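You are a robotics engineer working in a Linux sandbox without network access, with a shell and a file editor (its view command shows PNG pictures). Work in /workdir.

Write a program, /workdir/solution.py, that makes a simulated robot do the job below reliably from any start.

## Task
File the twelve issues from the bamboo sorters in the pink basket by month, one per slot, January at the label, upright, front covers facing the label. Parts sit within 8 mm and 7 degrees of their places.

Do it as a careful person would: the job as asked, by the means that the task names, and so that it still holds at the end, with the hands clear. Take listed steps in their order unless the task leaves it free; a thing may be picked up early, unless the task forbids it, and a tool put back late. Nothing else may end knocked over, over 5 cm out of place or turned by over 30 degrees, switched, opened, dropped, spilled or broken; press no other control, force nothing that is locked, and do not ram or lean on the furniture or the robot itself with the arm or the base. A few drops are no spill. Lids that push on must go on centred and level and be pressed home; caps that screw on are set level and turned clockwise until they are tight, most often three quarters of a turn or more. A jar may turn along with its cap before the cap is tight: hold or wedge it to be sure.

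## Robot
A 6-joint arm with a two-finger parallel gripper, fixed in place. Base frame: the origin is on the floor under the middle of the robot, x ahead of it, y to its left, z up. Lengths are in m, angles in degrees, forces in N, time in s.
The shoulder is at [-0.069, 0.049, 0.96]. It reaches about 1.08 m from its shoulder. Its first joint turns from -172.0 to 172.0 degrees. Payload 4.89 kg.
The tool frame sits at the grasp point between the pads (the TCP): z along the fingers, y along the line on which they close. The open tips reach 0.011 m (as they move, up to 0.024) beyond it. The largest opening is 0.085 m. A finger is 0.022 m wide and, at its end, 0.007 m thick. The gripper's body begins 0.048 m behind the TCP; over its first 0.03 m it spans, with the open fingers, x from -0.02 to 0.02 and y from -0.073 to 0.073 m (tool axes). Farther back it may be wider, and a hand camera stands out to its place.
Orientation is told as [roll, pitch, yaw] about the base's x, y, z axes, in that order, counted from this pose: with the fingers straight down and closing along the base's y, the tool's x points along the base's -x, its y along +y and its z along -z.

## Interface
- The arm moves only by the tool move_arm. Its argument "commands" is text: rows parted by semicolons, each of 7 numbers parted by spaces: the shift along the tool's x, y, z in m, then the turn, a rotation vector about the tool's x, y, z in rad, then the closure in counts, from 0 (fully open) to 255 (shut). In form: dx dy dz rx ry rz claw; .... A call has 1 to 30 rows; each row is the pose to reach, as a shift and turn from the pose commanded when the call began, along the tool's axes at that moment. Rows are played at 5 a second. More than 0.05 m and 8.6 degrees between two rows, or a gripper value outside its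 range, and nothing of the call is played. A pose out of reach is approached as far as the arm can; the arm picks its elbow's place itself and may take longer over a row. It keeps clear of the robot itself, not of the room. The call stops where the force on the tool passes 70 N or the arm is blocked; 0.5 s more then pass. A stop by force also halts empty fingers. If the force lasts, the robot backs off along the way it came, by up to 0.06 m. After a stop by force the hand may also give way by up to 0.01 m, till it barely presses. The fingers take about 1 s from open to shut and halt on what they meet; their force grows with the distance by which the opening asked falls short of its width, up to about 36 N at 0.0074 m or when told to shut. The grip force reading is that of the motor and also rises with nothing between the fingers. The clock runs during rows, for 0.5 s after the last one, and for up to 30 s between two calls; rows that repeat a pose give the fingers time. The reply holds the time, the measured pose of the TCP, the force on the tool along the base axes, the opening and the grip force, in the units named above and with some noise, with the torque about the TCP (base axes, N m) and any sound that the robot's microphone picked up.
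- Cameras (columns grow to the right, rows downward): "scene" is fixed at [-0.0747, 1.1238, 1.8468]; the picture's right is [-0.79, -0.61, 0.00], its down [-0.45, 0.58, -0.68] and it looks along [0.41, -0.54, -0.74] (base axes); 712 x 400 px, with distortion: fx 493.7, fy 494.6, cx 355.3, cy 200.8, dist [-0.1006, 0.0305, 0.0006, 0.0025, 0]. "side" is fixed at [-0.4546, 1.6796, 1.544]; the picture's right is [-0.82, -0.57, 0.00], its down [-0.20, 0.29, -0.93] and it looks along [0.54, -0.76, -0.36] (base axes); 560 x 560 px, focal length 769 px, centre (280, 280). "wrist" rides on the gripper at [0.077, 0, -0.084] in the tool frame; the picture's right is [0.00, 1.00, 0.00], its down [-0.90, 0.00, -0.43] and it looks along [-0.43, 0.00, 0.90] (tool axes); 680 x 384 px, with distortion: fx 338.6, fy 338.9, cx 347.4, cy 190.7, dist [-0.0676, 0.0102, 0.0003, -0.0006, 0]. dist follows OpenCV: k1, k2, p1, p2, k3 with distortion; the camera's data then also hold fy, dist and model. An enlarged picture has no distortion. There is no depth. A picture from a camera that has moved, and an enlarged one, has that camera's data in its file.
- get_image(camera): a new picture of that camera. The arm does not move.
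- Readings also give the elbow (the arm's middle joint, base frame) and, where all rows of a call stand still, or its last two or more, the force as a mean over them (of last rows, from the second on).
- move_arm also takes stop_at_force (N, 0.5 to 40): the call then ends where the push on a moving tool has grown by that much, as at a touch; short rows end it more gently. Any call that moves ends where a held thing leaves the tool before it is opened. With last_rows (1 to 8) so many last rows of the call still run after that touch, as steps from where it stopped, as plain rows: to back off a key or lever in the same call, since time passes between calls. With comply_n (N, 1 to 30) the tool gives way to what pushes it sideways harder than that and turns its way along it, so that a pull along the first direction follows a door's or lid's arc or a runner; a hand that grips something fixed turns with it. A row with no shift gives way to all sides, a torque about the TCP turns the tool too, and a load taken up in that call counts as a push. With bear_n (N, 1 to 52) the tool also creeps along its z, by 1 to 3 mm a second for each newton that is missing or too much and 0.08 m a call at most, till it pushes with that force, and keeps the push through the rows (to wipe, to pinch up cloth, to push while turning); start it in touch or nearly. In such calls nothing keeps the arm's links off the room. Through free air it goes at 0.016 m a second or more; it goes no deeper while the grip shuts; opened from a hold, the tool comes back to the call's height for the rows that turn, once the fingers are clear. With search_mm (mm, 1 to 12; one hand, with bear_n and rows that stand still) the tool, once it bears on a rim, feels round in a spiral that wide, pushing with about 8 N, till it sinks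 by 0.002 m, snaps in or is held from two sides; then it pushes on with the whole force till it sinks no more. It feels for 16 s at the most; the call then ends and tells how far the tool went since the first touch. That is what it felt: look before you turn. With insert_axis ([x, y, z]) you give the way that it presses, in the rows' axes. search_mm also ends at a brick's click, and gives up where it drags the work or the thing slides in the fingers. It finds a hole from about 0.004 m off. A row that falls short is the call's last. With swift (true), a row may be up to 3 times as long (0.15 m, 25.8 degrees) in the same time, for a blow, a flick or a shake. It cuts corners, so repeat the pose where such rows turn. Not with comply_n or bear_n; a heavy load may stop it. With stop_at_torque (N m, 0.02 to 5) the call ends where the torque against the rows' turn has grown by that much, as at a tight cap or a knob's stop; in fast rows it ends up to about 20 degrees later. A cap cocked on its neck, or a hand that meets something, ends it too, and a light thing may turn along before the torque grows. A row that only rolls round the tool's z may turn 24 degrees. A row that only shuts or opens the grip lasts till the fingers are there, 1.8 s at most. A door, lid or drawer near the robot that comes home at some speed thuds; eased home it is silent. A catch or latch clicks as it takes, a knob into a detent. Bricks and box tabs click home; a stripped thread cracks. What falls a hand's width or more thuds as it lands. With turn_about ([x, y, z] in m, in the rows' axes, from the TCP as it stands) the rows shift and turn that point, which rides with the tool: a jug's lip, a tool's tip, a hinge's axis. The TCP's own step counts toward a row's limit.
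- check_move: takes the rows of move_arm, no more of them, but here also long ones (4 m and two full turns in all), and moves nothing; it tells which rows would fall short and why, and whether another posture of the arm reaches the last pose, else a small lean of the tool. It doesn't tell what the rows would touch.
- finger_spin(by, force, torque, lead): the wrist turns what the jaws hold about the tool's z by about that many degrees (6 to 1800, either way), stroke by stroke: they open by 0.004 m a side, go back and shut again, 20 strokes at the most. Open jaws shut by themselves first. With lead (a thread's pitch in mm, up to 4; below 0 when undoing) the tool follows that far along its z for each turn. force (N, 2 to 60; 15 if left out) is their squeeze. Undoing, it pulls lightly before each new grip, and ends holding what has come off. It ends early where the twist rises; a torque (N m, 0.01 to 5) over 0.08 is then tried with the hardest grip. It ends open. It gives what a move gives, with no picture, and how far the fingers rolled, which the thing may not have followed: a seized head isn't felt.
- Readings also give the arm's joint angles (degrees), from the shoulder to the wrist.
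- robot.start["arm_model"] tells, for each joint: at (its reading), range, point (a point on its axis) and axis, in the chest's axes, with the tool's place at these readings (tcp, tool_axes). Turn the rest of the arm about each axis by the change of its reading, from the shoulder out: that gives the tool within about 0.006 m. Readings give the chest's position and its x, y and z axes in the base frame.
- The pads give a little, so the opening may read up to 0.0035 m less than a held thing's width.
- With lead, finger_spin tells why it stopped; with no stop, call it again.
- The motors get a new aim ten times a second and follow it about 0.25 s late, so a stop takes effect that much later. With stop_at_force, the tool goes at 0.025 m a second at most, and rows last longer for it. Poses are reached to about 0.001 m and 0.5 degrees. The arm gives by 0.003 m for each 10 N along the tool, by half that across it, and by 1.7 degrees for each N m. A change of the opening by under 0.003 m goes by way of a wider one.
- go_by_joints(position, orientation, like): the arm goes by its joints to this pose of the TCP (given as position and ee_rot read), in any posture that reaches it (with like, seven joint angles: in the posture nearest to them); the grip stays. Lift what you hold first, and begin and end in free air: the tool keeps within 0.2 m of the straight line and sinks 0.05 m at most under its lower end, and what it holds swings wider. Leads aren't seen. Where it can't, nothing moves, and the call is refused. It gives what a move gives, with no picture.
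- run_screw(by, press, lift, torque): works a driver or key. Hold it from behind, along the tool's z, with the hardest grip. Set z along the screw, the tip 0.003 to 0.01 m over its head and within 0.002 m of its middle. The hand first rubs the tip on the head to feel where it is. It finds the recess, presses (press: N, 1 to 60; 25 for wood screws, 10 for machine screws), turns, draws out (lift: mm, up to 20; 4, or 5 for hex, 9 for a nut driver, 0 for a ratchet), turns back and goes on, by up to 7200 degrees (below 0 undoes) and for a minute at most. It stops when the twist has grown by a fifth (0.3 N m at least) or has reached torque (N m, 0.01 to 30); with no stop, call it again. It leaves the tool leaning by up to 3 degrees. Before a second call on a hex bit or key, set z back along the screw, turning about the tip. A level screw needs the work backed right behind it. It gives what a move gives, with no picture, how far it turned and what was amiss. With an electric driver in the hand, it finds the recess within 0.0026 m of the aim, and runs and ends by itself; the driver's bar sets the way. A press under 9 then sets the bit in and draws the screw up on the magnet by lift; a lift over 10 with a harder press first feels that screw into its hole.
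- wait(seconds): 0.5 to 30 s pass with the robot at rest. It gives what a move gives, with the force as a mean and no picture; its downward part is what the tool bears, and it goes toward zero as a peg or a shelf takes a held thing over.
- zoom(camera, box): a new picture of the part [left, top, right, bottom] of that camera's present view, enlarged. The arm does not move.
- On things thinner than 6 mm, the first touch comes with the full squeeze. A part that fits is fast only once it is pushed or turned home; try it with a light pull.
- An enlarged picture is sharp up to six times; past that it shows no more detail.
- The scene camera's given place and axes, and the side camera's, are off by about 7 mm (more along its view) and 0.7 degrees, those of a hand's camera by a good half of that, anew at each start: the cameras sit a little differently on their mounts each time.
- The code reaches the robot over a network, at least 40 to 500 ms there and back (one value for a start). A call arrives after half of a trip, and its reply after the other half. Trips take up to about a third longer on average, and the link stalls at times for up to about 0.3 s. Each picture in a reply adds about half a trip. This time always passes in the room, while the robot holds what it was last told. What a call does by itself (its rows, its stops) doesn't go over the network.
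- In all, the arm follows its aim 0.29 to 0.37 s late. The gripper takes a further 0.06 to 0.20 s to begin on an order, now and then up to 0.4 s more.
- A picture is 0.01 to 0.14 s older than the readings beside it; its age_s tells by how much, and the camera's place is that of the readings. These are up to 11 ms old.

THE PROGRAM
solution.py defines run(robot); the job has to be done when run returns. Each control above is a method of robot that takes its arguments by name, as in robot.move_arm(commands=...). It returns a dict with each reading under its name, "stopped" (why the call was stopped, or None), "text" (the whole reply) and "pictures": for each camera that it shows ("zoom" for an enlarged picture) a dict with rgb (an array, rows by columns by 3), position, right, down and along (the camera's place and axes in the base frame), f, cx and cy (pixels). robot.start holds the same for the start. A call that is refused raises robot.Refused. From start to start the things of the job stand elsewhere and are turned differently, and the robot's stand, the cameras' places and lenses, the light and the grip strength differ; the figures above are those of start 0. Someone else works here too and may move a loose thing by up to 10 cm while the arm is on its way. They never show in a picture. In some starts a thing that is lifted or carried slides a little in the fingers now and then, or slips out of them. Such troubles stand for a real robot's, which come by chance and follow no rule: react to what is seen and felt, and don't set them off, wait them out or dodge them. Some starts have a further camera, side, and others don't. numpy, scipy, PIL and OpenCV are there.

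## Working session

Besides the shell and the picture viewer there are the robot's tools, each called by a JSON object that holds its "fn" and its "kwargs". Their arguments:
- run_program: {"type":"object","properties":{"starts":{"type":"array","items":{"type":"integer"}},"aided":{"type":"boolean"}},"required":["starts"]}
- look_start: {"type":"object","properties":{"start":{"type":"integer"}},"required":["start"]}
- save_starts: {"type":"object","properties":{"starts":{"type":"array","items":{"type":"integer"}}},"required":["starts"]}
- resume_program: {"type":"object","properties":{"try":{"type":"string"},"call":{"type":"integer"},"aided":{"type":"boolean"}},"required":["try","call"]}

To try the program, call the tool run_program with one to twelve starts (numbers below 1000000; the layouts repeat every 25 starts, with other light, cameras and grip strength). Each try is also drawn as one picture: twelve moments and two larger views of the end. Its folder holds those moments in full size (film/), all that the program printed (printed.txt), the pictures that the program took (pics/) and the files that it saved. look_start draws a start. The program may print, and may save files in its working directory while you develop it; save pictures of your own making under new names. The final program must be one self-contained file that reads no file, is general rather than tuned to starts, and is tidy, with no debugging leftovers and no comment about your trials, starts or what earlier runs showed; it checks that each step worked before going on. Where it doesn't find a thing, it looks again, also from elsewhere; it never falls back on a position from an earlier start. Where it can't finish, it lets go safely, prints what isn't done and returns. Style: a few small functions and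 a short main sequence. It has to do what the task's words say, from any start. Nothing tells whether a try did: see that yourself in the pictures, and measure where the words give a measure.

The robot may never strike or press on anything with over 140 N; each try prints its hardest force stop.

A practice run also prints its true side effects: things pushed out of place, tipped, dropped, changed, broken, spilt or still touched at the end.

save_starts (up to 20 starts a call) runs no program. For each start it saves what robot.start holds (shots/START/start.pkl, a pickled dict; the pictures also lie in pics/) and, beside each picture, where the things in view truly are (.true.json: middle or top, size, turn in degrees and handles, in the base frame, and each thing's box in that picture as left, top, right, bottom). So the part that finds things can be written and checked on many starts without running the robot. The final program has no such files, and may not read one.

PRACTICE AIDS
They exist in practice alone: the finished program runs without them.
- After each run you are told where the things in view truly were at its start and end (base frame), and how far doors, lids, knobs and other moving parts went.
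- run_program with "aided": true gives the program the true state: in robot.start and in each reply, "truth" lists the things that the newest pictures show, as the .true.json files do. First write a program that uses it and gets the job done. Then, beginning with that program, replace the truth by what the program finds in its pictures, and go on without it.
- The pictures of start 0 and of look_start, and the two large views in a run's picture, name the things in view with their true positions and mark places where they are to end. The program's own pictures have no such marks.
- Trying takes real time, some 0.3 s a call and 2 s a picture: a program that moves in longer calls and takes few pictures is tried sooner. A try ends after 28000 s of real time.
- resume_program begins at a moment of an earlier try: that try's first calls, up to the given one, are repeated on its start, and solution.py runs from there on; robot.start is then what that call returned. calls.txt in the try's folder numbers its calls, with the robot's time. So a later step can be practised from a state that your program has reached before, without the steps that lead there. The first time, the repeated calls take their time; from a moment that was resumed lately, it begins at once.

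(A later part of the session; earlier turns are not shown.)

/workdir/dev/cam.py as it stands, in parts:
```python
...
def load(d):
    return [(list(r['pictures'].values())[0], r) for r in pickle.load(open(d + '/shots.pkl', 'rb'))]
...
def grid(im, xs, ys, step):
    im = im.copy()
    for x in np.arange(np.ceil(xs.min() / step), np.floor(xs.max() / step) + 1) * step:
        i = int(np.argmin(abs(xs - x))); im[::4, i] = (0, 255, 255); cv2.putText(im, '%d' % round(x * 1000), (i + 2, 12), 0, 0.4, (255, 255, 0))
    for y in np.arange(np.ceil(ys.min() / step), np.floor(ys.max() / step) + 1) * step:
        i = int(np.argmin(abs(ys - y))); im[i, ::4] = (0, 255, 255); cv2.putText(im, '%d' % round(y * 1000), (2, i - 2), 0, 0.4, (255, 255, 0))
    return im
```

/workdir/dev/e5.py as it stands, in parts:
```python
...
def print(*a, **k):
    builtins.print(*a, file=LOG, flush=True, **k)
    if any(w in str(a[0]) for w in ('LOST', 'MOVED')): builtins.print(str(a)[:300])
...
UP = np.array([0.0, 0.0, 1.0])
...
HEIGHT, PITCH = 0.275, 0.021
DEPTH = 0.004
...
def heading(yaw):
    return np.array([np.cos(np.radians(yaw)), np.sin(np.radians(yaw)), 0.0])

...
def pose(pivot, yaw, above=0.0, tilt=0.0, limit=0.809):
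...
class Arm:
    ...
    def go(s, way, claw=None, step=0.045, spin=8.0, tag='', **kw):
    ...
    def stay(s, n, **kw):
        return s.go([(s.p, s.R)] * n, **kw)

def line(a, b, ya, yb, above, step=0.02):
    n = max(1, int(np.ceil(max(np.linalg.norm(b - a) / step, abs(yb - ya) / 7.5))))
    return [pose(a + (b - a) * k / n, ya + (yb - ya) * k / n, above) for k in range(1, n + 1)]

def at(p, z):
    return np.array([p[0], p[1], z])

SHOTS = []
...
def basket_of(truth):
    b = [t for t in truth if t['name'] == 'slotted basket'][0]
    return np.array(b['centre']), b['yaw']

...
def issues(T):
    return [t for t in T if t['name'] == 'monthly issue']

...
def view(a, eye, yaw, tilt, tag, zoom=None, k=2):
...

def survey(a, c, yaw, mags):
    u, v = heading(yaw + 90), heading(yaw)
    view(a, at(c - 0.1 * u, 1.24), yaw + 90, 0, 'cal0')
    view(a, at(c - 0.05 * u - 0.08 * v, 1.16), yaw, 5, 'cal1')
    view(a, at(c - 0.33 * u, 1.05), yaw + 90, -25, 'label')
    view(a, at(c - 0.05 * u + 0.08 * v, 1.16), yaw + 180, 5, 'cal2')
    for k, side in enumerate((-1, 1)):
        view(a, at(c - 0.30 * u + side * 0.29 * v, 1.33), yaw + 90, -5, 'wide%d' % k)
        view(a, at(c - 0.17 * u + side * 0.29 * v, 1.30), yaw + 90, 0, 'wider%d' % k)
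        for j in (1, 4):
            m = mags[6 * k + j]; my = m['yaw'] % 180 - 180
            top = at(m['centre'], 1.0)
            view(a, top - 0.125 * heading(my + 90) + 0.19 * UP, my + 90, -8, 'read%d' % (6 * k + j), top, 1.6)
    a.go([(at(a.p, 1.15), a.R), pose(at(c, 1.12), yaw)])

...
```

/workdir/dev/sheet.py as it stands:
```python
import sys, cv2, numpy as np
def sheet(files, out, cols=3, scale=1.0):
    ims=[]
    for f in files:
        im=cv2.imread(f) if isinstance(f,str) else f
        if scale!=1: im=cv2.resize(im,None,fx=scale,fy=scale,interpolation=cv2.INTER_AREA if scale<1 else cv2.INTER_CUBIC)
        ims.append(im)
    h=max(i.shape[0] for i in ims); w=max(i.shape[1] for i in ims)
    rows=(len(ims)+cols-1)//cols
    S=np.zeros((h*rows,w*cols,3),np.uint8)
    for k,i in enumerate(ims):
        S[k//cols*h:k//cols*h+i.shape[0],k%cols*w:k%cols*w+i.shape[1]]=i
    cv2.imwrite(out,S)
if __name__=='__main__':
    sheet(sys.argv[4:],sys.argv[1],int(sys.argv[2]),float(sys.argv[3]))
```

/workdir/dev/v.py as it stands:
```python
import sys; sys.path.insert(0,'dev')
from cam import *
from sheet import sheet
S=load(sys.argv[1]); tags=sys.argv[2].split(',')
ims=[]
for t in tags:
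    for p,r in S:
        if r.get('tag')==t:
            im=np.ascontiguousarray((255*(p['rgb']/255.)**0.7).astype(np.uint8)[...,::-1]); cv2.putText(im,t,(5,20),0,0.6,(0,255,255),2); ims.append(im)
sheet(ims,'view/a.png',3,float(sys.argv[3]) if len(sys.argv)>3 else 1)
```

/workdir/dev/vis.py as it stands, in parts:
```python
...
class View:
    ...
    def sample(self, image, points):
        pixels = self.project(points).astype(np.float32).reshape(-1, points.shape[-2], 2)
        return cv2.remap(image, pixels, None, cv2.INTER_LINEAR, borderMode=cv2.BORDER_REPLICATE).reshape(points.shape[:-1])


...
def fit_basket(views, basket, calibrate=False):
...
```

```bash
cd /workdir; python3 dev/v.py runs/008_start7 "cal0,cal1,cal2,label,wide0,wide1,wider0,wider1,read1,read1 zoom,read10,filed 9" 1; python3 -c "
import pickle
S=pickle.load(open('runs/008_start7/shots.pkl','rb'))
print(S[0].keys()); 
for t in S[0]['truth']: print(t)
print(S[0]['text'][:1500])
"
```

```text
dict_keys(['stopped', 'text', 'time', 'position', 'ee_rot', 'contact_force', 'wrist_torque', 'finger_gap', 'grip_force', 'joint angles', 'elbow', 'chest position', 'chest axes', 'truth', 'pictures', 'arm_model', 'tag'])
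{'name': 'slotted basket', 'centre': [0.483, 0.512, 0.769], 'size': [0.271, 0.313, 0.098], 'yaw': -44.0, 'tilt': 0, 'foot_top_z': [0.72, 0.818]}
{'name': 'monthly issue', 'centre': [0.201, 0.622, 0.87], 'size': [0.205, 0.005, 0.275], 'yaw': -49.0, 'tilt': 1, 'foot_top_z': [0.732, 1.007]}
{'name': 'monthly issue', 'centre': [0.229, 0.642, 0.87], 'size': [0.205, 0.005, 0.275], 'yaw': -49.0, 'tilt': 1, 'foot_top_z': [0.732, 1.007]}
{'name': 'monthly issue', 'centre': [0.254, 0.664, 0.87], 'size': [0.205, 0.005, 0.275], 'yaw': 131.0, 'tilt': 1, 'foot_top_z': [0.732, 1.007]}
{'name': 'monthly issue', 'centre': [0.278, 0.689, 0.87], 'size': [0.205, 0.005, 0.275], 'yaw': 131.0, 'tilt': 1, 'foot_top_z': [0.732, 1.007]}
{'name': 'monthly issue', 'centre': [0.308, 0.706, 0.87], 'size': [0.205, 0.005, 0.275], 'yaw': -49.0, 'tilt': 1, 'foot_top_z': [0.732, 1.007]}
{'name': 'monthly issue', 'centre': [0.332, 0.731, 0.87], 'size': [0.205, 0.005, 0.275], 'yaw': -49.0, 'tilt': 1, 'foot_top_z': [0.732, 1.007]}
{'name': 'monthly issue', 'centre': [0.58, 0.239, 0.87], 'size': [0.205, 0.005, 0.275], 'yaw': -44.0, 'tilt': 1, 'foot_top_z': [0.732, 1.007]}
{'name': 'monthly issue', 'centre': [0.604, 0.263, 0.87], 'size': [0.205, 0.005, 0.275], 'yaw': -44.0, 'tilt': 1, 'foot_top_z': [0.732, 1.007]}
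{'name': 'monthly issue', 'centre': [0.632, 0.284, 0.87], 'size': [0.205, 0.005, 0.275], 'yaw': 136.0, 'tilt': 1, 'foot_top_z': [0.732, 1.007]}
{'name': 'monthly issue', 'centre': [0.655, 0.308, 0.87], 'size': [0.205, 0.005, 0.275], 'yaw': -44.0, 'tilt': 1, 'foot_top_z': [0.732, 1.007]}
{'name': 'monthly issue', 'centre': [0.679, 0.332, 0.87], 'size': [0.205, 0.005, 0.275], 'yaw': -44.0, 'tilt': 1, 'foot_top_z': [0.732, 1.007]}
{'name': 'monthly issue', 'centre': [0.701, 0.359, 0.87], 'size': [0.205, 0.005, 0.275], 'yaw': -44.0, 'tilt': 1, 'foot_top_z': [0.732, 1.007]}
{'name': 'bamboo sorter', 'centre': [0.27, 0.678, 0.757], 'size': [0.21, 0.232, 0.074], 'yaw': -49.0, 'tilt': 0, 'foot_top_z': [0.72, 0.794]}
time: 0.0
position: [0.3252, 0.5321, 1.0776]
ee_rot: [0.0, 0.0, 0.0]
contact_force: [0.2, 0.6, -0.6]
wrist_torque: [-0.01, 0.0, 0.01]
finger_gap: 0.0851
grip_force: 0.0
joint angles: [50.5, 12.4, 0.0, 85.8, 98.1, 90.0, 50.5]
elbow: [0.1133, 0.074, 1.372]
chest position: [-0.0001, 0.0001, 0.9601]
chest axes: [[1.0, 0.0, 0.0], [0.0, 1.0, 0.0], [0.0, 0.0, 1.0]]
```

View /workdir/view/a.png

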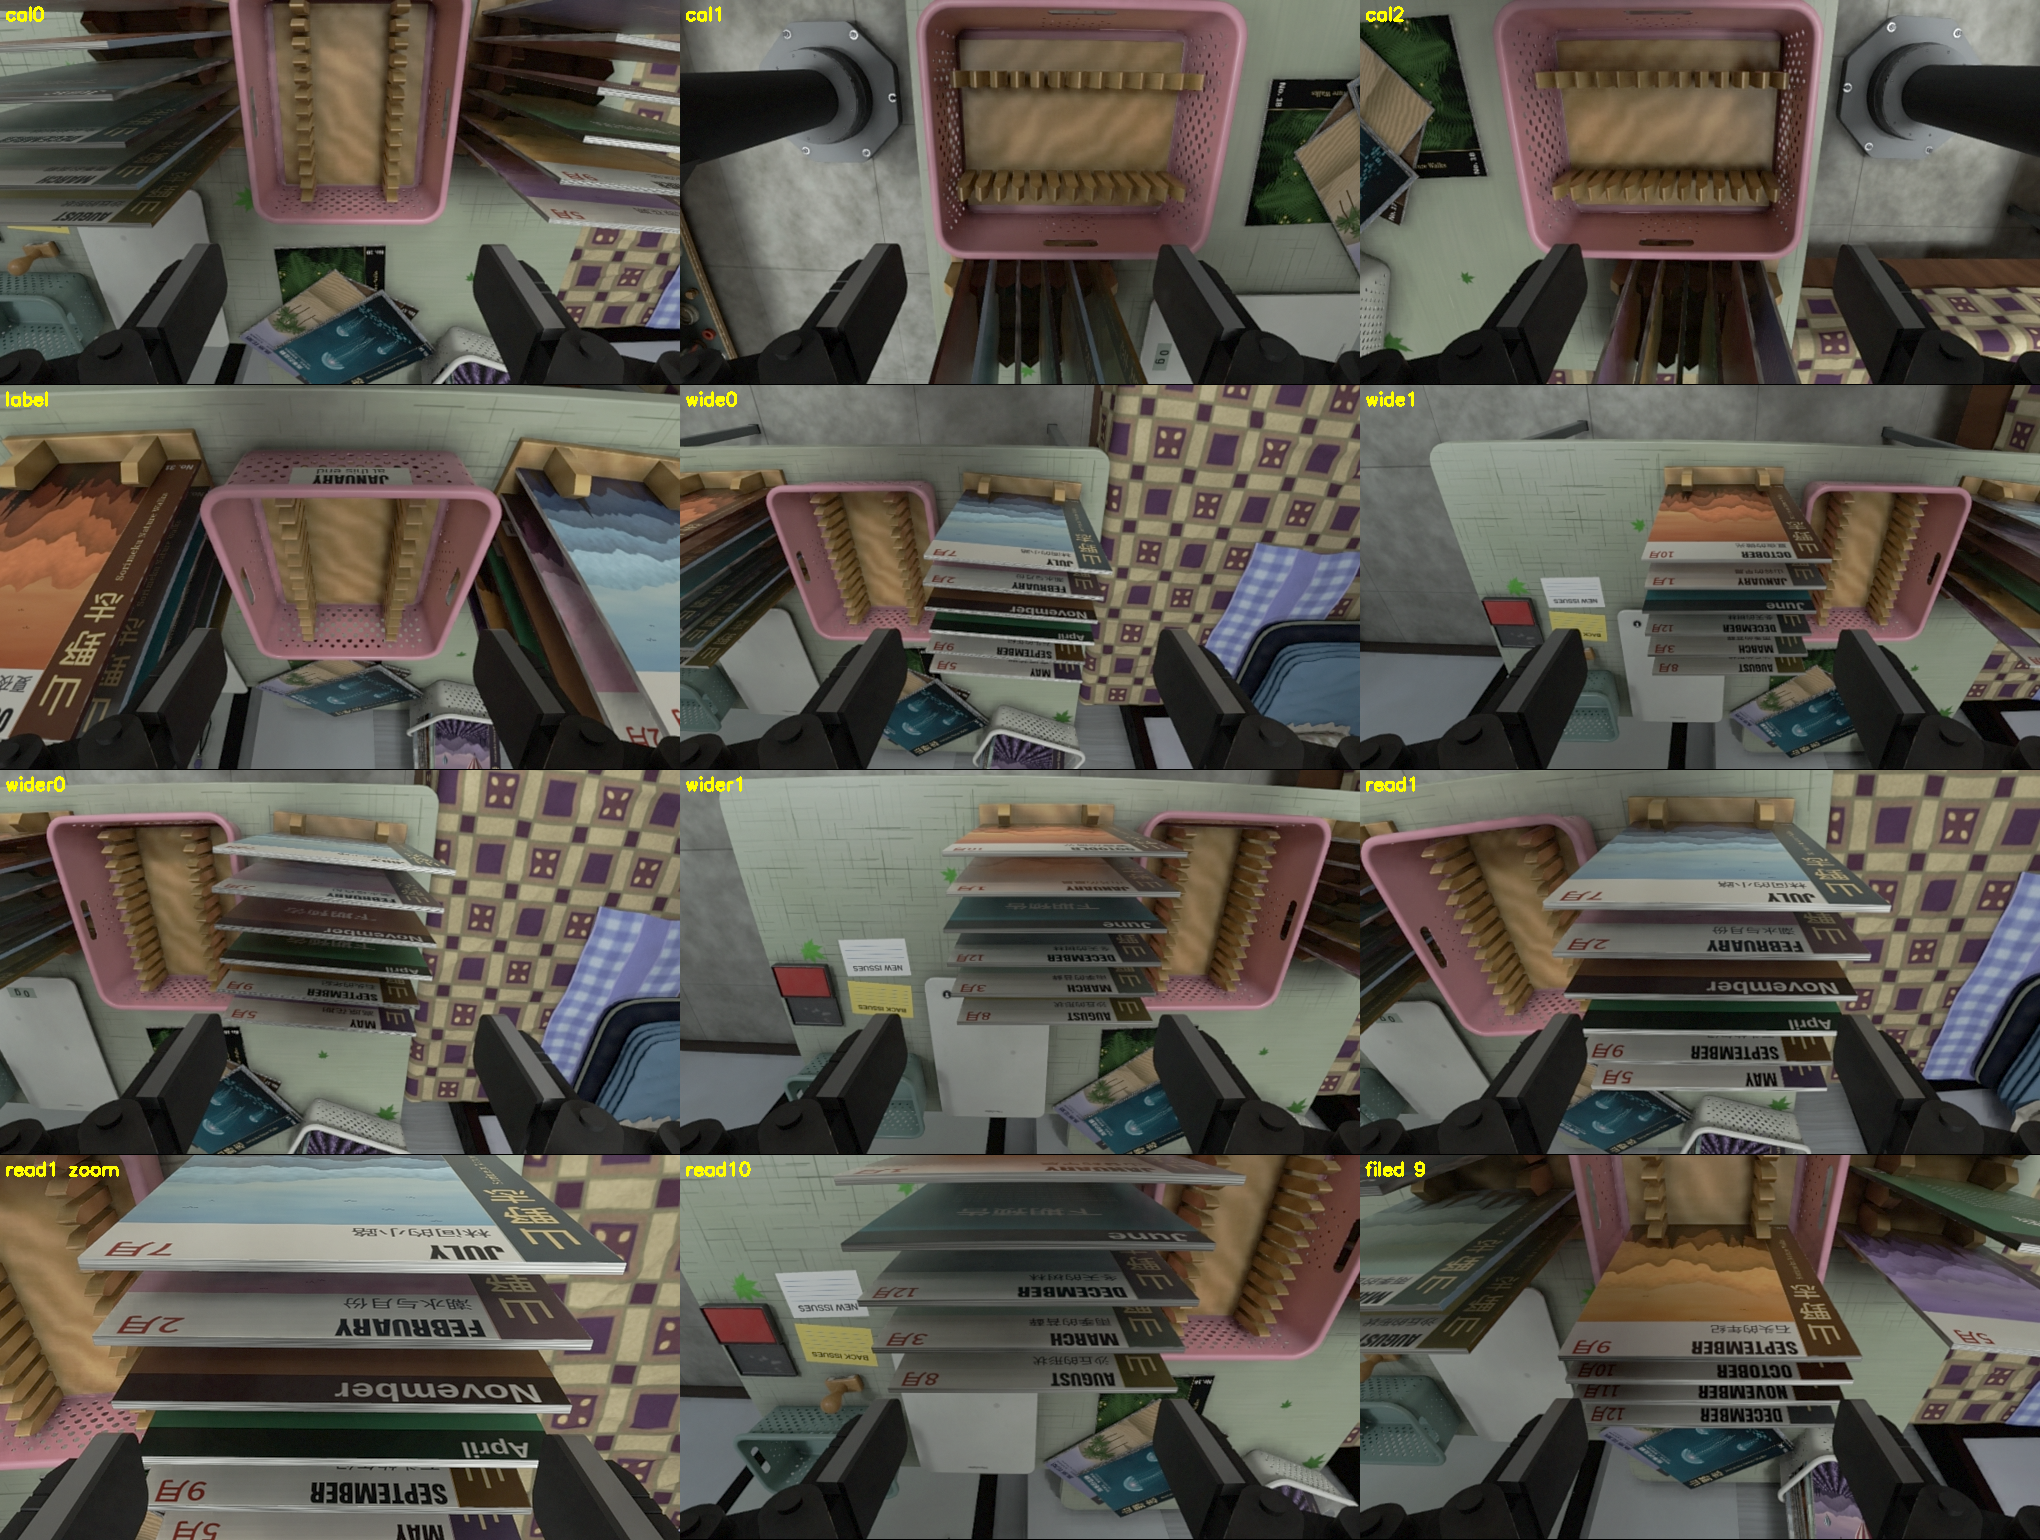

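View /workdir/start0/pics/000_scene.png

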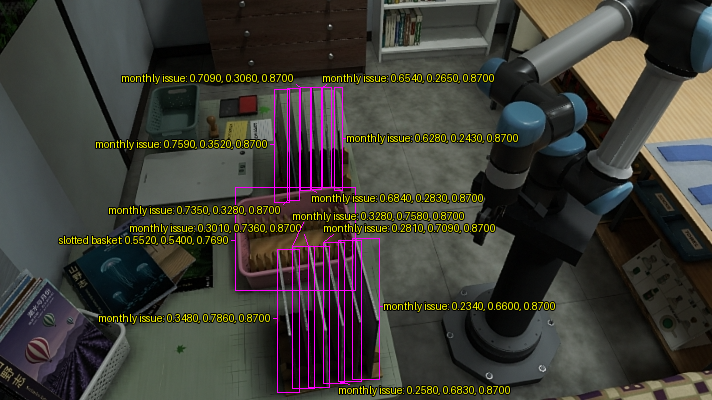

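```bash
cd /workdir; python3 - <<'E'
import pickle,glob,numpy as np
for d in sorted(glob.glob('runs/008*')):
    S=pickle.load(open(d+'/shots.pkl','rb'))
    s=S[0]
    b=[t for t in s['truth'] if t['name']=='slotted basket'][0]
    w=[r for r in S if r.get('tag')=='read1'][0]['pictures']['wrist']
    print(d,s['chest position'],s['arm_model']['joints'][0]['point'] if 'joints' in s['arm_model'] else '',b['foot_top_z'],b['size'],w['rgb'].mean((0,1)).round(),w['f'],list(s['pictures']))
print(s['arm_model'])
E
python3 - <<'E'
src=open('/workdir/dev/e5.py').read()
head=src[:src.index('def survey')]
body='''
def move(a, foot, top, g, slot, yaw, ty):
    above = HEIGHT - DEPTH
    u = heading(yaw + 90)
    a.go(line(a.p, at(a.p, 1.08), ty, ty, 0) + line(at(a.p, 1.08), at(top, 1.05), ty, g, 0, 0.045), claw=205, tag='over')
    a.go([pose(at(top, 1.045), g)] * 2 + line(at(top, 1.045), top - UP * DEPTH, g, g, 0, 0.01), tag='down')
    a.stay(1, claw=255, tag='grip')
    print('gap', a.last['finger_gap'])
    front = slot - u * 0.03
    ok = a.go(line(foot, at(foot, 0.81), g, g, above, 0.02) + line(at(foot, 0.81), at(foot, 1.05), g, g, above, 0.03) + line(at(foot, 1.05), at(front, 1.05), g, yaw, above, 0.04) + line(at(front, 1.05), at(front, 0.86), yaw, yaw, above, 0.04) + line(at(front, 0.86), at(slot, 0.83), yaw, yaw, above), tag='carry')
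    if not ok:
        print('LOST'); raise SystemExit
    a.go([pose(at(slot, 0.83), yaw, above)] + line(at(slot, 0.83), at(slot, 0.81), yaw, yaw, above, 0.01))
    a.go(line(at(slot, 0.81), at(slot - u * 0.003, 0.729), yaw, yaw, above, 0.005), stop_at_force=8, tag='insert')
    a.stay(1, claw=222, tag='open')
    a.go([pose(at(a.p, 1.06), yaw)])

def looks(a, slot, yaw, tag):
    u = heading(yaw + 90)
    view(a, at(slot, 1.19) - 0.125 * u, yaw + 90, -8, 'read ' + tag, at(slot, 0.99), 1.6)
    view(a, at(slot, 1.12) - 0.22 * u, yaw + 90, -35, 'face ' + tag, at(slot, 0.985), 2.2)
    a.go([pose(at(a.p, 1.12), yaw + 90)])

def job(robot):
    a = Arm(robot)
    T = robot.start['truth']
    c, yaw = basket_of(T)
    mags = issues(T)
    months = [7, 2, 11, 4, 9, 5, 10, 1, 6, 12, 3, 8]
    SHOTS.append(dict(robot.start, tag='start'))
    a.go([(at(a.p, 1.15), a.R)])
    u, v = heading(yaw + 90), heading(yaw)
    view(a, at(c - 0.1 * u, 1.24), yaw + 90, 0, 'cal0')
    view(a, at(c - 0.05 * u - 0.08 * v, 1.16), yaw, 5, 'cal1')
    view(a, at(c - 0.33 * u, 1.05), yaw + 90, -25, 'label')
    view(a, at(c - 0.05 * u + 0.08 * v, 1.16), yaw + 180, 5, 'cal2')
    a.go([(at(a.p, 1.15), a.R), pose(at(c, 1.12), yaw + 90)])
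    ty = yaw + 90
    for month in range(12, 0, -1):
        m = mags[months.index(month)]
        flip = m['yaw'] > 45
        my = m['yaw'] - 180 * flip
        foot = at(m['centre'], 0.732); top = at(foot, 1.007) + heading(my + 90) * 0.002
        slot = at(c + u * (month - 6.5) * PITCH, 0.732)
        move(a, foot, top, my + 180 * (not flip), slot, yaw, ty)
        looks(a, slot, yaw, 'back %d' % month)
        h = min(issues(SHOTS[-2]['truth']), key=lambda t: np.linalg.norm(np.subtract(t['centre'], slot)[:2]))
        print(month, h)
        foot = at(h['centre'], 0.729)
        move(a, foot, at(2 * foot - slot - (foot - slot) @ v * v, 1.004), yaw + 180, slot, yaw, ty)
        looks(a, slot, yaw, 'front %d' % month)
'''
open('/workdir/dev/e6.py','w').write(head+body)
E
cp dev/e6.py solution.py
```

```text
runs/008_start10 [0.0002, 0.0001, 0.9601]  [0.72, 0.818] [0.271, 0.313, 0.098] [58. 54. 49.] 338.6 ['scene', 'wrist', 'side']
runs/008_start11 [-0.0001, 0.0001, 0.9601]  [0.72, 0.818] [0.271, 0.313, 0.098] [48. 48. 46.] 338.6 ['scene', 'wrist', 'side']
runs/008_start25 [0.0001, -0.0001, 0.96]  [0.72, 0.818] [0.271, 0.313, 0.098] [46. 47. 45.] 338.6 ['scene', 'wrist', 'side']
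runs/008_start26 [-0.0, 0.0001, 0.9603]  [0.72, 0.818] [0.271, 0.313, 0.098] [56. 53. 47.] 338.6 ['scene', 'wrist', 'side']
runs/008_start27 [0.0002, -0.0, 0.9598]  [0.72, 0.818] [0.271, 0.313, 0.098] [43. 40. 36.] 338.6 ['scene', 'wrist', 'side']
runs/008_start28 [0.0001, 0.0002, 0.9599]  [0.72, 0.818] [0.271, 0.313, 0.098] [70. 68. 61.] 338.6 ['scene', 'wrist', 'side']
runs/008_start29 [-0.0, 0.0001, 0.9601]  [0.72, 0.818] [0.271, 0.313, 0.098] [55. 54. 52.] 338.6 ['scene', 'wrist', 'side']
runs/008_start30 [-0.0002, -0.0001, 0.9601]  [0.72, 0.818] [0.271, 0.313, 0.098] [66. 64. 59.] 338.6 ['scene', 'wrist', 'side']
runs/008_start33 [0.0001, 0.0, 0.9599]  [0.72, 0.818] [0.271, 0.313, 0.098] [53. 47. 39.] 338.6 ['scene', 'wrist', 'side']
runs/008_start6 [0.0002, -0.0002, 0.96]  [0.72, 0.818] [0.271, 0.313, 0.098] [59. 52. 41.] 338.6 ['scene', 'wrist', 'side']
runs/008_start7 [-0.0001, 0.0001, 0.9601]  [0.72, 0.818] [0.271, 0.313, 0.098] [63. 59. 53.] 338.6 ['scene', 'wrist', 'side']
runs/008_start9 [-0.0001, 0.0002, 0.96]  [0.72, 0.818] [0.271, 0.313, 0.098] [77. 70. 60.] 338.6 ['scene', 'wrist', 'side']
{'at': [76.31, 15.05, 0.0, 85.22, 100.28, 90.0, 76.31], 'range': [[-170.0, 170.0], [-95.0, 112.0], [0.0, 0.0], [2.0, 164.0], [-66.0, 273.0], [-170.0, 170.0], [-175.0, 175.0]], 'point': [[0.06, 0.0, 0.0], [-0.0741, 0.0327, 0.0], [-0.0741, 0.0327, 0.0], [0.0793, 0.1089, 0.4104], [0.1706, 0.4837, 0.3405], [0.0472, 0.5137, 0.3405], [0.0709, 0.6109, 0.2405]], 'axis': [[0.0, 0.0, 1.0], [-0.9716, 0.2367, 0.0], [0.0, 0.0, 0.0], [-0.9716, 0.2367, 0.0], [0.9716, -0.2367, 0.0], [-0.2367, -0.9716, -0.0001], [0.0, 0.0001, -1.0]], 'slides': [False, False, False, False, False, False, False], 'tcp': [0.0709, 0.6109, 0.0984], 'tool_axes': [[-1.0, 0.0, 0.0], [0.0, 1.0, 0.0001], [0.0, 0.0001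, -1.0]]}
```

{"fn": "run_program", "kwargs": {"starts": [7,6,10], "aided": true}}

```text
start 7: the program ran to its end; ended at 828 s after 391 calls; force stops 0; side effects: none; picture: runs/009_start7/film.png
truly, at the start (base frame, m): slotted basket middle [0.483, 0.512, 0.769], turned -44.0 degrees; monthly issue middle [0.201, 0.622, 0.87], turned -49.0 degrees; monthly issue middle [0.229, 0.642, 0.87], turned -49.0 degrees; monthly issue middle [0.254, 0.664, 0.87], turned 131.0 degrees; monthly issue middle [0.278, 0.689, 0.87], turned 131.0 degrees; monthly issue middle [0.308, 0.706, 0.87], turned -49.0 degrees; monthly issue middle [0.332, 0.731, 0.87], turned -49.0 degrees; monthly issue middle [0.58, 0.239, 0.87], turned -44.0 degrees; monthly issue middle [0.604, 0.263, 0.87], turned -44.0 degrees; monthly issue middle [0.632, 0.284, 0.87], turned 136.0 degrees; monthly issue middle [0.655, 0.308, 0.87], turned -44.0 degrees; monthly issue middle [0.679, 0.332, 0.87], turned -44.0 degrees; monthly issue middle [0.701, 0.359, 0.87], turned -44.0 degrees; bamboo sorter middle [0.27, 0.678, 0.757], turned -49.0 degrees
truly, at the end (base frame, m): slotted basket middle [0.483, 0.512, 0.769], turned -44.0 degrees; monthly issue middle [0.493, 0.52, 0.867], turned -44.0 degrees; monthly issue middle [0.418, 0.444, 0.866], turned -44.0 degrees; monthly issue middle [0.548, 0.581, 0.866], turned -44.0 degrees; monthly issue middle [0.447, 0.474, 0.866], turned -44.0 degrees; monthly issue middle [0.52, 0.55, 0.866], turned -44.0 degrees; monthly issue middle [0.461, 0.489, 0.866], turned -44.0 degrees; monthly issue middle [0.537, 0.567, 0.866], turned -44.0 degrees; monthly issue middle [0.402, 0.426, 0.866], turned -44.0 degrees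; monthly issue middle [0.477, 0.507, 0.867], turned -44.0 degrees; monthly issue middle [0.563, 0.595, 0.866], turned -44.0 degrees; monthly issue middle [0.434, 0.461, 0.867], turned -44.0 degrees; monthly issue middle [0.505, 0.535, 0.866], turned -44.0 degrees
truly, parts that move: parcel scale tare button slides from 0 (shut) to 2 (open) mm: -0 at the start, -0 to -0 on the way, -0 at the end; front half of issue eighteen turns from 0 (shut) to 178 (open) degrees: -0 at the start, -0 to -0 on the way, -0 at the end

start 6: the program ran to its end; ended at 777 s after 379 calls; force stops 0; side effects: issue jan is still touched; picture: runs/009_start6/film.png
truly, at the start (base frame, m): slotted basket middle [0.583, 0.526, 0.769], turned -48.0 degrees; monthly issue middle [0.309, 0.655, 0.87], turned -36.0 degrees; monthly issue middle [0.331, 0.681, 0.87], turned -36.0 degrees; monthly issue middle [0.351, 0.709, 0.87], turned 144.0 degrees; monthly issue middle [0.368, 0.738, 0.87], turned 144.0 degrees; monthly issue middle [0.393, 0.762, 0.87], turned -36.0 degrees; monthly issue middle [0.41, 0.792, 0.87], turned -36.0 degrees; monthly issue middle [0.692, 0.246, 0.87], turned -45.0 degrees; monthly issue middle [0.716, 0.27, 0.87], turned -45.0 degrees; monthly issue middle [0.744, 0.29, 0.87], turned 135.0 degrees; monthly issue middle [0.768, 0.314, 0.87], turned -45.0 degrees; monthly issue middle [0.792, 0.338, 0.87], turned -45.0 degrees; monthly issue middle [0.814, 0.364, 0.87], turned -45.0 degrees; bamboo sorter middle [0.752, 0.302, 0.757], turned -45.0 degrees
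truly, at the end (base frame, m): slotted basket middle [0.583, 0.526, 0.769], turned -48.0 degrees; monthly issue middle [0.589, 0.53, 0.866], turned -48.0 degrees; monthly issue middle [0.513, 0.461, 0.866], turned -48.0 degrees; monthly issue middle [0.653, 0.589, 0.866], turned -48.0 degrees; monthly issue middle [0.543, 0.489, 0.867], turned -48.0 degrees; monthly issue middle [0.623, 0.561, 0.866], turned -48.0 degrees; monthly issue middle [0.558, 0.502, 0.866], turned -48.0 degrees; monthly issue middle [0.638, 0.575, 0.866], turned 132.0 degrees; monthly issue middle [0.497, 0.448, 0.866], turned 132.0 degrees; monthly issue middle [0.576, 0.518, 0.866], turned -48.0 degrees; monthly issue middle [0.671, 0.606, 0.866], turned -48.0 degrees; monthly issue middle [0.53, 0.476, 0.866], turned -48.0 degrees; monthly issue middle [0.605, 0.544, 0.867], turned -48.0 degrees; bamboo sorter middle [0.752, 0.302, 0.757], turned -45.0 degrees; bamboo sorter middle [0.363, 0.725, 0.757], turned -36.0 degrees
truly, parts that move: front half of issue eighteen turns from 0 (shut) to 178 (open) degrees: -0 at the start, -0 to -0 on the way, -0 at the end
('LOST',)

start 10: the program ran to its end; ended at 314 s after 125 calls; force stops 0; side effects: issue sep is still touched; picture: runs/009_start10/film.png
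truly, at the start (base frame, m): slotted basket middle [0.545, 0.577, 0.769], turned -37.0 degrees; monthly issue middle [0.228, 0.662, 0.87], turned -45.0 degrees; monthly issue middle [0.254, 0.684, 0.87], turned -45.0 degrees; monthly issue middle [0.278, 0.708, 0.87], turned 135.0 degrees; monthly issue middle [0.3, 0.734, 0.87], turned 135.0 degrees; monthly issue middle [0.328, 0.754, 0.87], turned -45.0 degrees; monthly issue middle [0.35, 0.78, 0.87], turned -45.0 degrees; monthly issue middle [0.648, 0.258, 0.87], turned -43.0 degrees; monthly issue middle [0.671, 0.283, 0.87], turned -43.0 degrees; monthly issue middle [0.698, 0.304, 0.87], turned 137.0 degrees; monthly issue middle [0.721, 0.329, 0.87], turned -43.0 degrees; monthly issue middle [0.744, 0.354, 0.87], turned -43.0 degrees; monthly issue middle [0.765, 0.381, 0.87], turned -43.0 degrees
truly, at the end (base frame, m): slotted basket middle [0.544, 0.577, 0.769], turned -37.0 degrees; monthly issue middle [0.228, 0.662, 0.87], turned -45.0 degrees; monthly issue middle [0.254, 0.684, 0.87], turned -45.0 degrees; monthly issue middle [0.603, 0.655, 0.866], turned -37.0 degrees; monthly issue middle [0.3, 0.734, 0.87], turned 135.0 degrees; monthly issue middle [0.576, 0.62, 0.866], turned 143.0 degrees; monthly issue middle [0.35, 0.78, 0.87], turned -45.0 degrees; monthly issue middle [0.587, 0.633, 0.866], turned -37.0 degrees; monthly issue middle [0.671, 0.283, 0.87], turned -43.0 degrees; monthly issue middle [0.698, 0.304, 0.87], turned 137.0 degrees; monthly issue middle [0.614, 0.67, 0.866], turned -37.0 degrees; monthly issue middle [0.744, 0.354, 0.87], turned -43.0 degrees; monthly issue middle [0.765, 0.381, 0.87], turned -43.0 degrees; bamboo sorter middle [0.292, 0.723, 0.757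], turned -45.0 degrees; front half of issue eighteen middle [0.817, 0.81, 0.724], turned to -0.0 degrees (shut 0.0, open 178.0); magazine middle [0.817, 0.81, 0.721], turned -42.0 degrees
truly, parts that move: front half of issue eighteen turns from 0 (shut) to 178 (open) degrees: -0 at the start, -0 to -0 on the way, -0 at the end
('LOST',)
```

```bash
cd /workdir; grep -v "^gap\|^[0-9]" runs/009_start6/log.txt runs/009_start10/log.txt runs/009_start7/log.txt | cut -c1-330; grep "^gap" runs/009_start6/log.txt | tr '\n' ' '; python3 dev/v.py runs/009_start7 "face back 12 zoom,face front 12 zoom,face back 7 zoom,face front 7 zoom,face back 1 zoom,face front 1 zoom,read back 5,read front 5,read front 5 zoom" 1
```

```text
runs/009_start6/log.txt:  STOP insert stopped in row 15: the force on the tool changed by as much as was asked; the commanded pose now lies on the row's line, as far along as the tool got | aim [0.651  0.5872 1.    ] at [0.6517, 0.5882, 1.022] [0.5, -0.1, 0.5] [0.09, -0.1, 0.01] 0.0047
runs/009_start6/log.txt:  STOP insert stopped in row 15: the force on the tool changed by as much as was asked; the commanded pose now lies on the row's line, as far along as the tool got | aim [0.651  0.5872 1.    ] at [0.6511, 0.5872, 1.0217] [0.1, 0.7, -1.6] [0.06, 0.02, 0.01] 0.0049
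runs/009_start6/log.txt:  STOP insert stopped in row 15: the force on the tool changed by as much as was asked; the commanded pose now lies on the row's line, as far along as the tool got | aim [0.6354 0.5732 1.    ] at [0.6355, 0.5737, 1.0219] [0.4, -0.7, 0.8] [0.0, -0.05, -0.02] 0.0052
runs/009_start6/log.txt:  STOP insert stopped in row 14: the force on the tool changed by as much as was asked; the commanded pose now lies on the row's line, as far along as the tool got | aim [0.6354 0.5732 1.    ] at [0.636, 0.5738, 1.0279] [0.6, 0.3, 0.9] [-0.02, 0.01, 0.01] 0.0
runs/009_start6/log.txt:  STOP insert stopped in row 14: the force on the tool changed by as much as was asked; the commanded pose now lies on the row's line, as far along as the tool got | aim [0.4949 0.4467 1.    ] at [0.4952, 0.4466, 1.0216] [0.9, 0.8, -2.2] [0.14, -0.19, -0.03] 0.0049
runs/009_start6/log.txt:  STOP carry stopped in row 3: the held thing left the tool; the commanded pose is now the measured one | aim [0.4816 0.4343 1.321 ] at [0.4977, 0.4478, 1.0198] [0.3, -0.4, 6.2] [-0.02, -0.03, -0.08] 0.0194
runs/009_start6/log.txt:LOST
runs/009_start10/log.txt:  STOP insert stopped in row 15: the force on the tool changed by as much as was asked; the commanded pose now lies on the row's line, as far along as the tool got | aim [0.6001 0.6501 1.    ] at [0.6006, 0.6508, 1.0218] [0.0, 0.0, 0.0] [-0.01, -0.05, 0.02] 0.005
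runs/009_start10/log.txt:  STOP insert stopped in row 15: the force on the tool changed by as much as was asked; the commanded pose now lies on the row's line, as far along as the tool got | aim [0.5748 0.6165 1.    ] at [0.5749, 0.6175, 1.022] [-0.1, 1.2, 0.4] [0.16, -0.04, 0.04] 0.0047
runs/009_start10/log.txt:  STOP carry stopped in row 3: the held thing left the tool; the commanded pose is now the measured one | aim [0.5287 0.5603 1.3153] at [0.5774, 0.6217, 1.0144] [-0.7, 0.3, 8.1] [-0.01, -0.01, 0.0] 0.024
runs/009_start10/log.txt:LOST
runs/009_start7/log.txt:  STOP insert stopped in row 15: the force on the tool changed by as much as was asked; the commanded pose now lies on the row's line, as far along as the tool got | aim [0.532  0.5627 1.    ] at [0.5326, 0.5636, 1.0215] [0.0, -0.7, -0.3] [0.07, -0.08, 0.02] 0.0048
gap 0.0048 gap 0.005 gap 0.0047 gap 0.0052 gap 0.0053 gap 0.0309 gap 0.0048 gap 0.0053 gap 0.0049 gap 0.0051 gap 0.0048 gap 0.0053 gap 0.0049 gap 0.0052 gap 0.0048 gap 0.0051 gap 0.0048 gap 0.0049 gap 0.0047 gap 0.0051 gap 0.0045 gap 0.0055 gap 0.0049 gap 0.0318 
```

View /workdir/view/a.png

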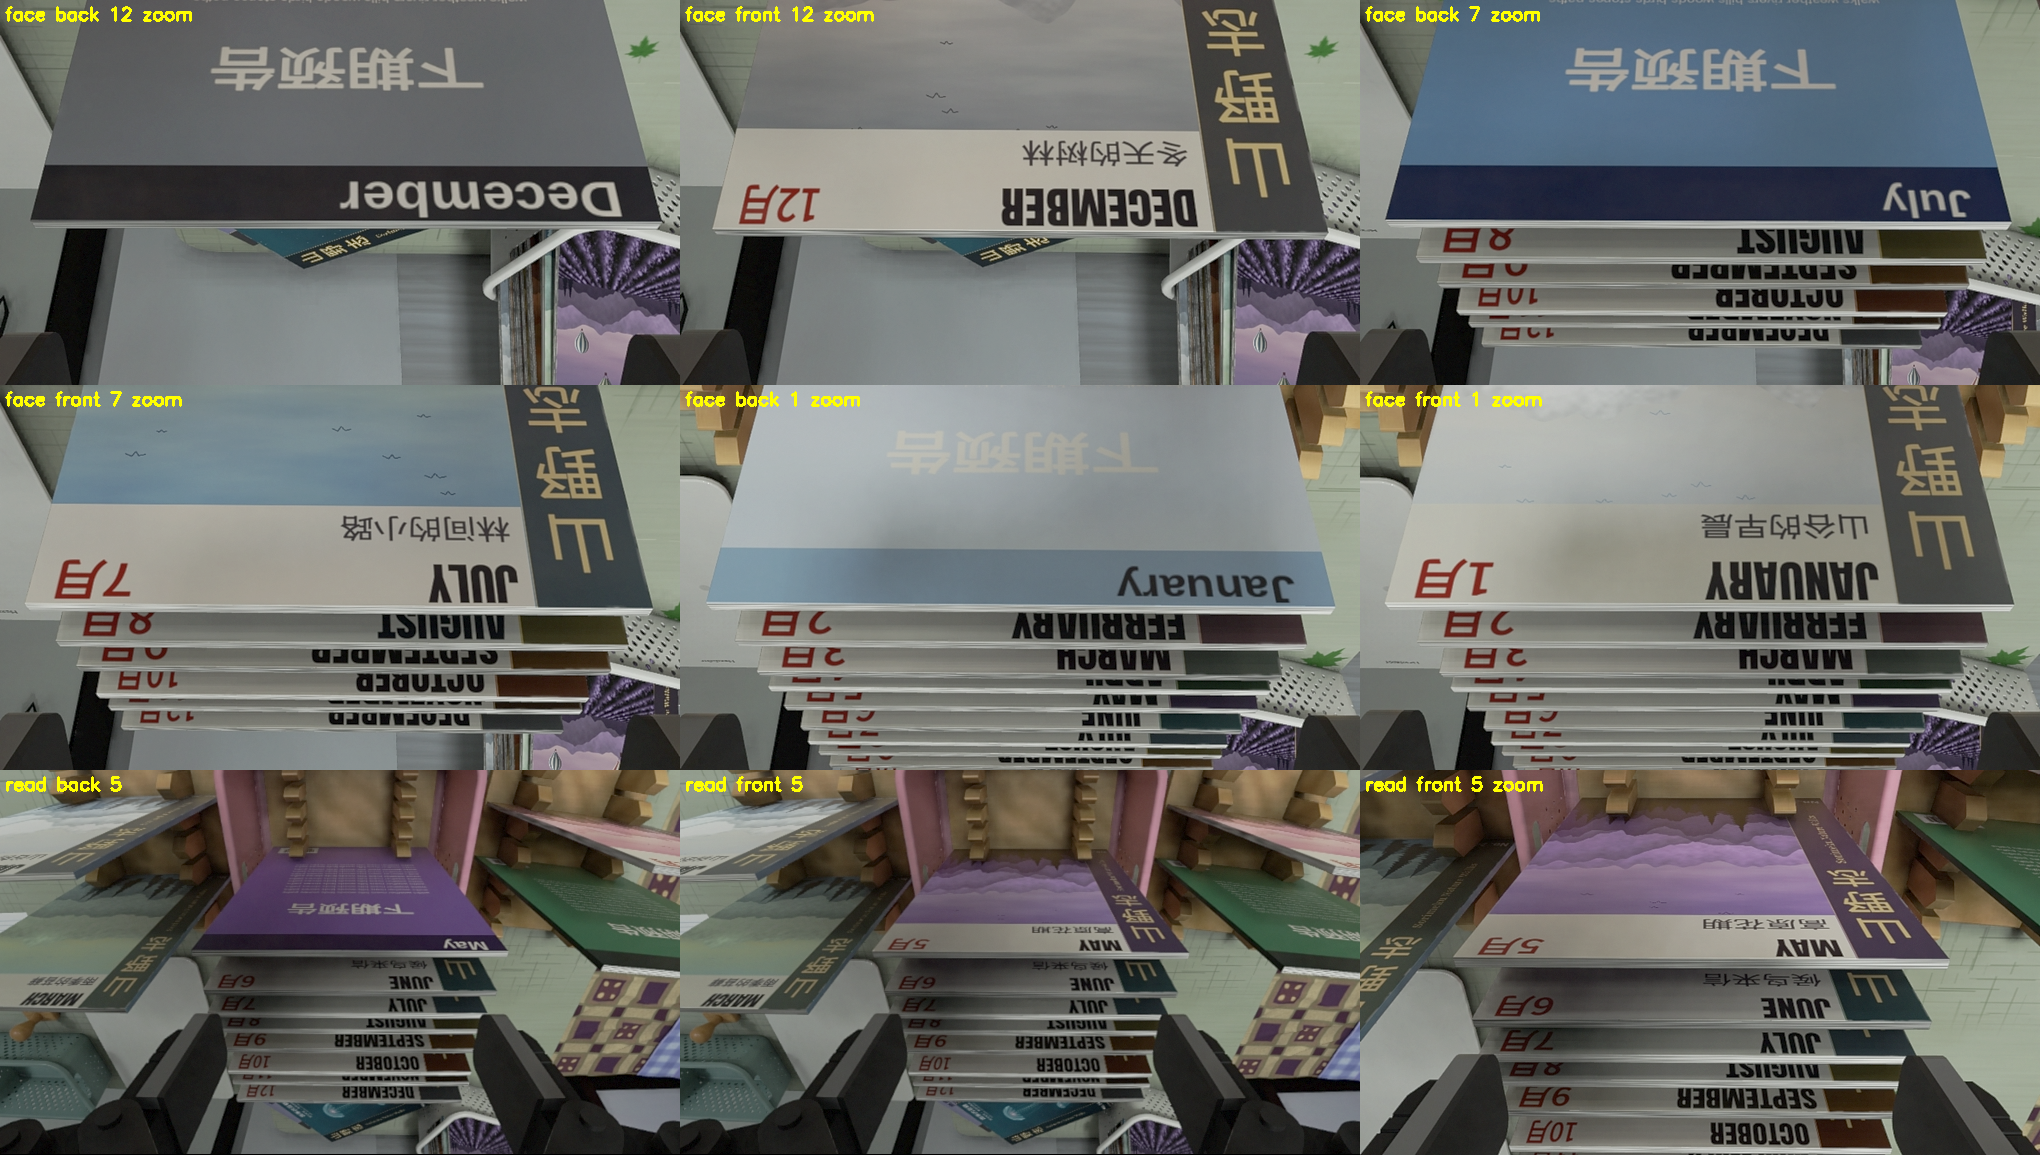

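```bash
cd /workdir; cat > dev/t2.py <<'E'
import sys,glob,time,pickle; sys.path.insert(0,'dev')
from cam import load,save,grid
from vis import *
from sheet import sheet
np.set_printoptions(precision=1,suppress=True,linewidth=200)
d=sys.argv[1]
S=load(d); D={r.get('tag'):(p,r) for p,r in S}; st=S[0][1]
b=[t for t in st['truth'] if t['name']=='slotted basket'][0]; T=np.array([*b['centre'][:2],0.818,b['yaw']])
V=[View(D[k][0]) for k in ('cal0','cal1','cal2')]
x,res,found=fit_basket(V,T,True); print((x[:4]-T)*[1000,1000,1000,1],x[4:]*1000)
yaw=x[3]; u,v=heading(yaw+90),heading(yaw)
ims=[];out={}
xs=np.arange(-0.115,0.115,0.00025); ys=np.arange(-0.012,0.034,0.00025)
for side in ('front','back'):
  for m in range(1,13):
    if 'face %s %d zoom'%(side,m) not in D: continue
    p,r=D['face %s %d zoom'%(side,m)]
    view=View(p,x[4:])
    slot=x[:3]+u*(m-6.5)*0.021; slot[2]=1.004
    # fit corners of the top front edge by width: search depth
    P=slot-0.0025*u+xs[None,:,None]*v-ys[:,None,None]*UP
    im=np.stack([view.sample(p['rgb'][...,c].astype(np.float32),P) for c in range(3)],-1)
    out[side,m]=im
    ims.append(np.ascontiguousarray(grid(im.astype(np.uint8),xs,ys,0.02)[...,::-1]))
sheet([ims[k//2+12*(k%2)] for k in range(24)],'view/a.png',2)
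E
python3 dev/t2.py runs/009_start7
```

```text
[ 1.2 -1.3  3.8 -0.3] [-0.6 -2.7 -3.3 -0.8  6.5  1.2]
```

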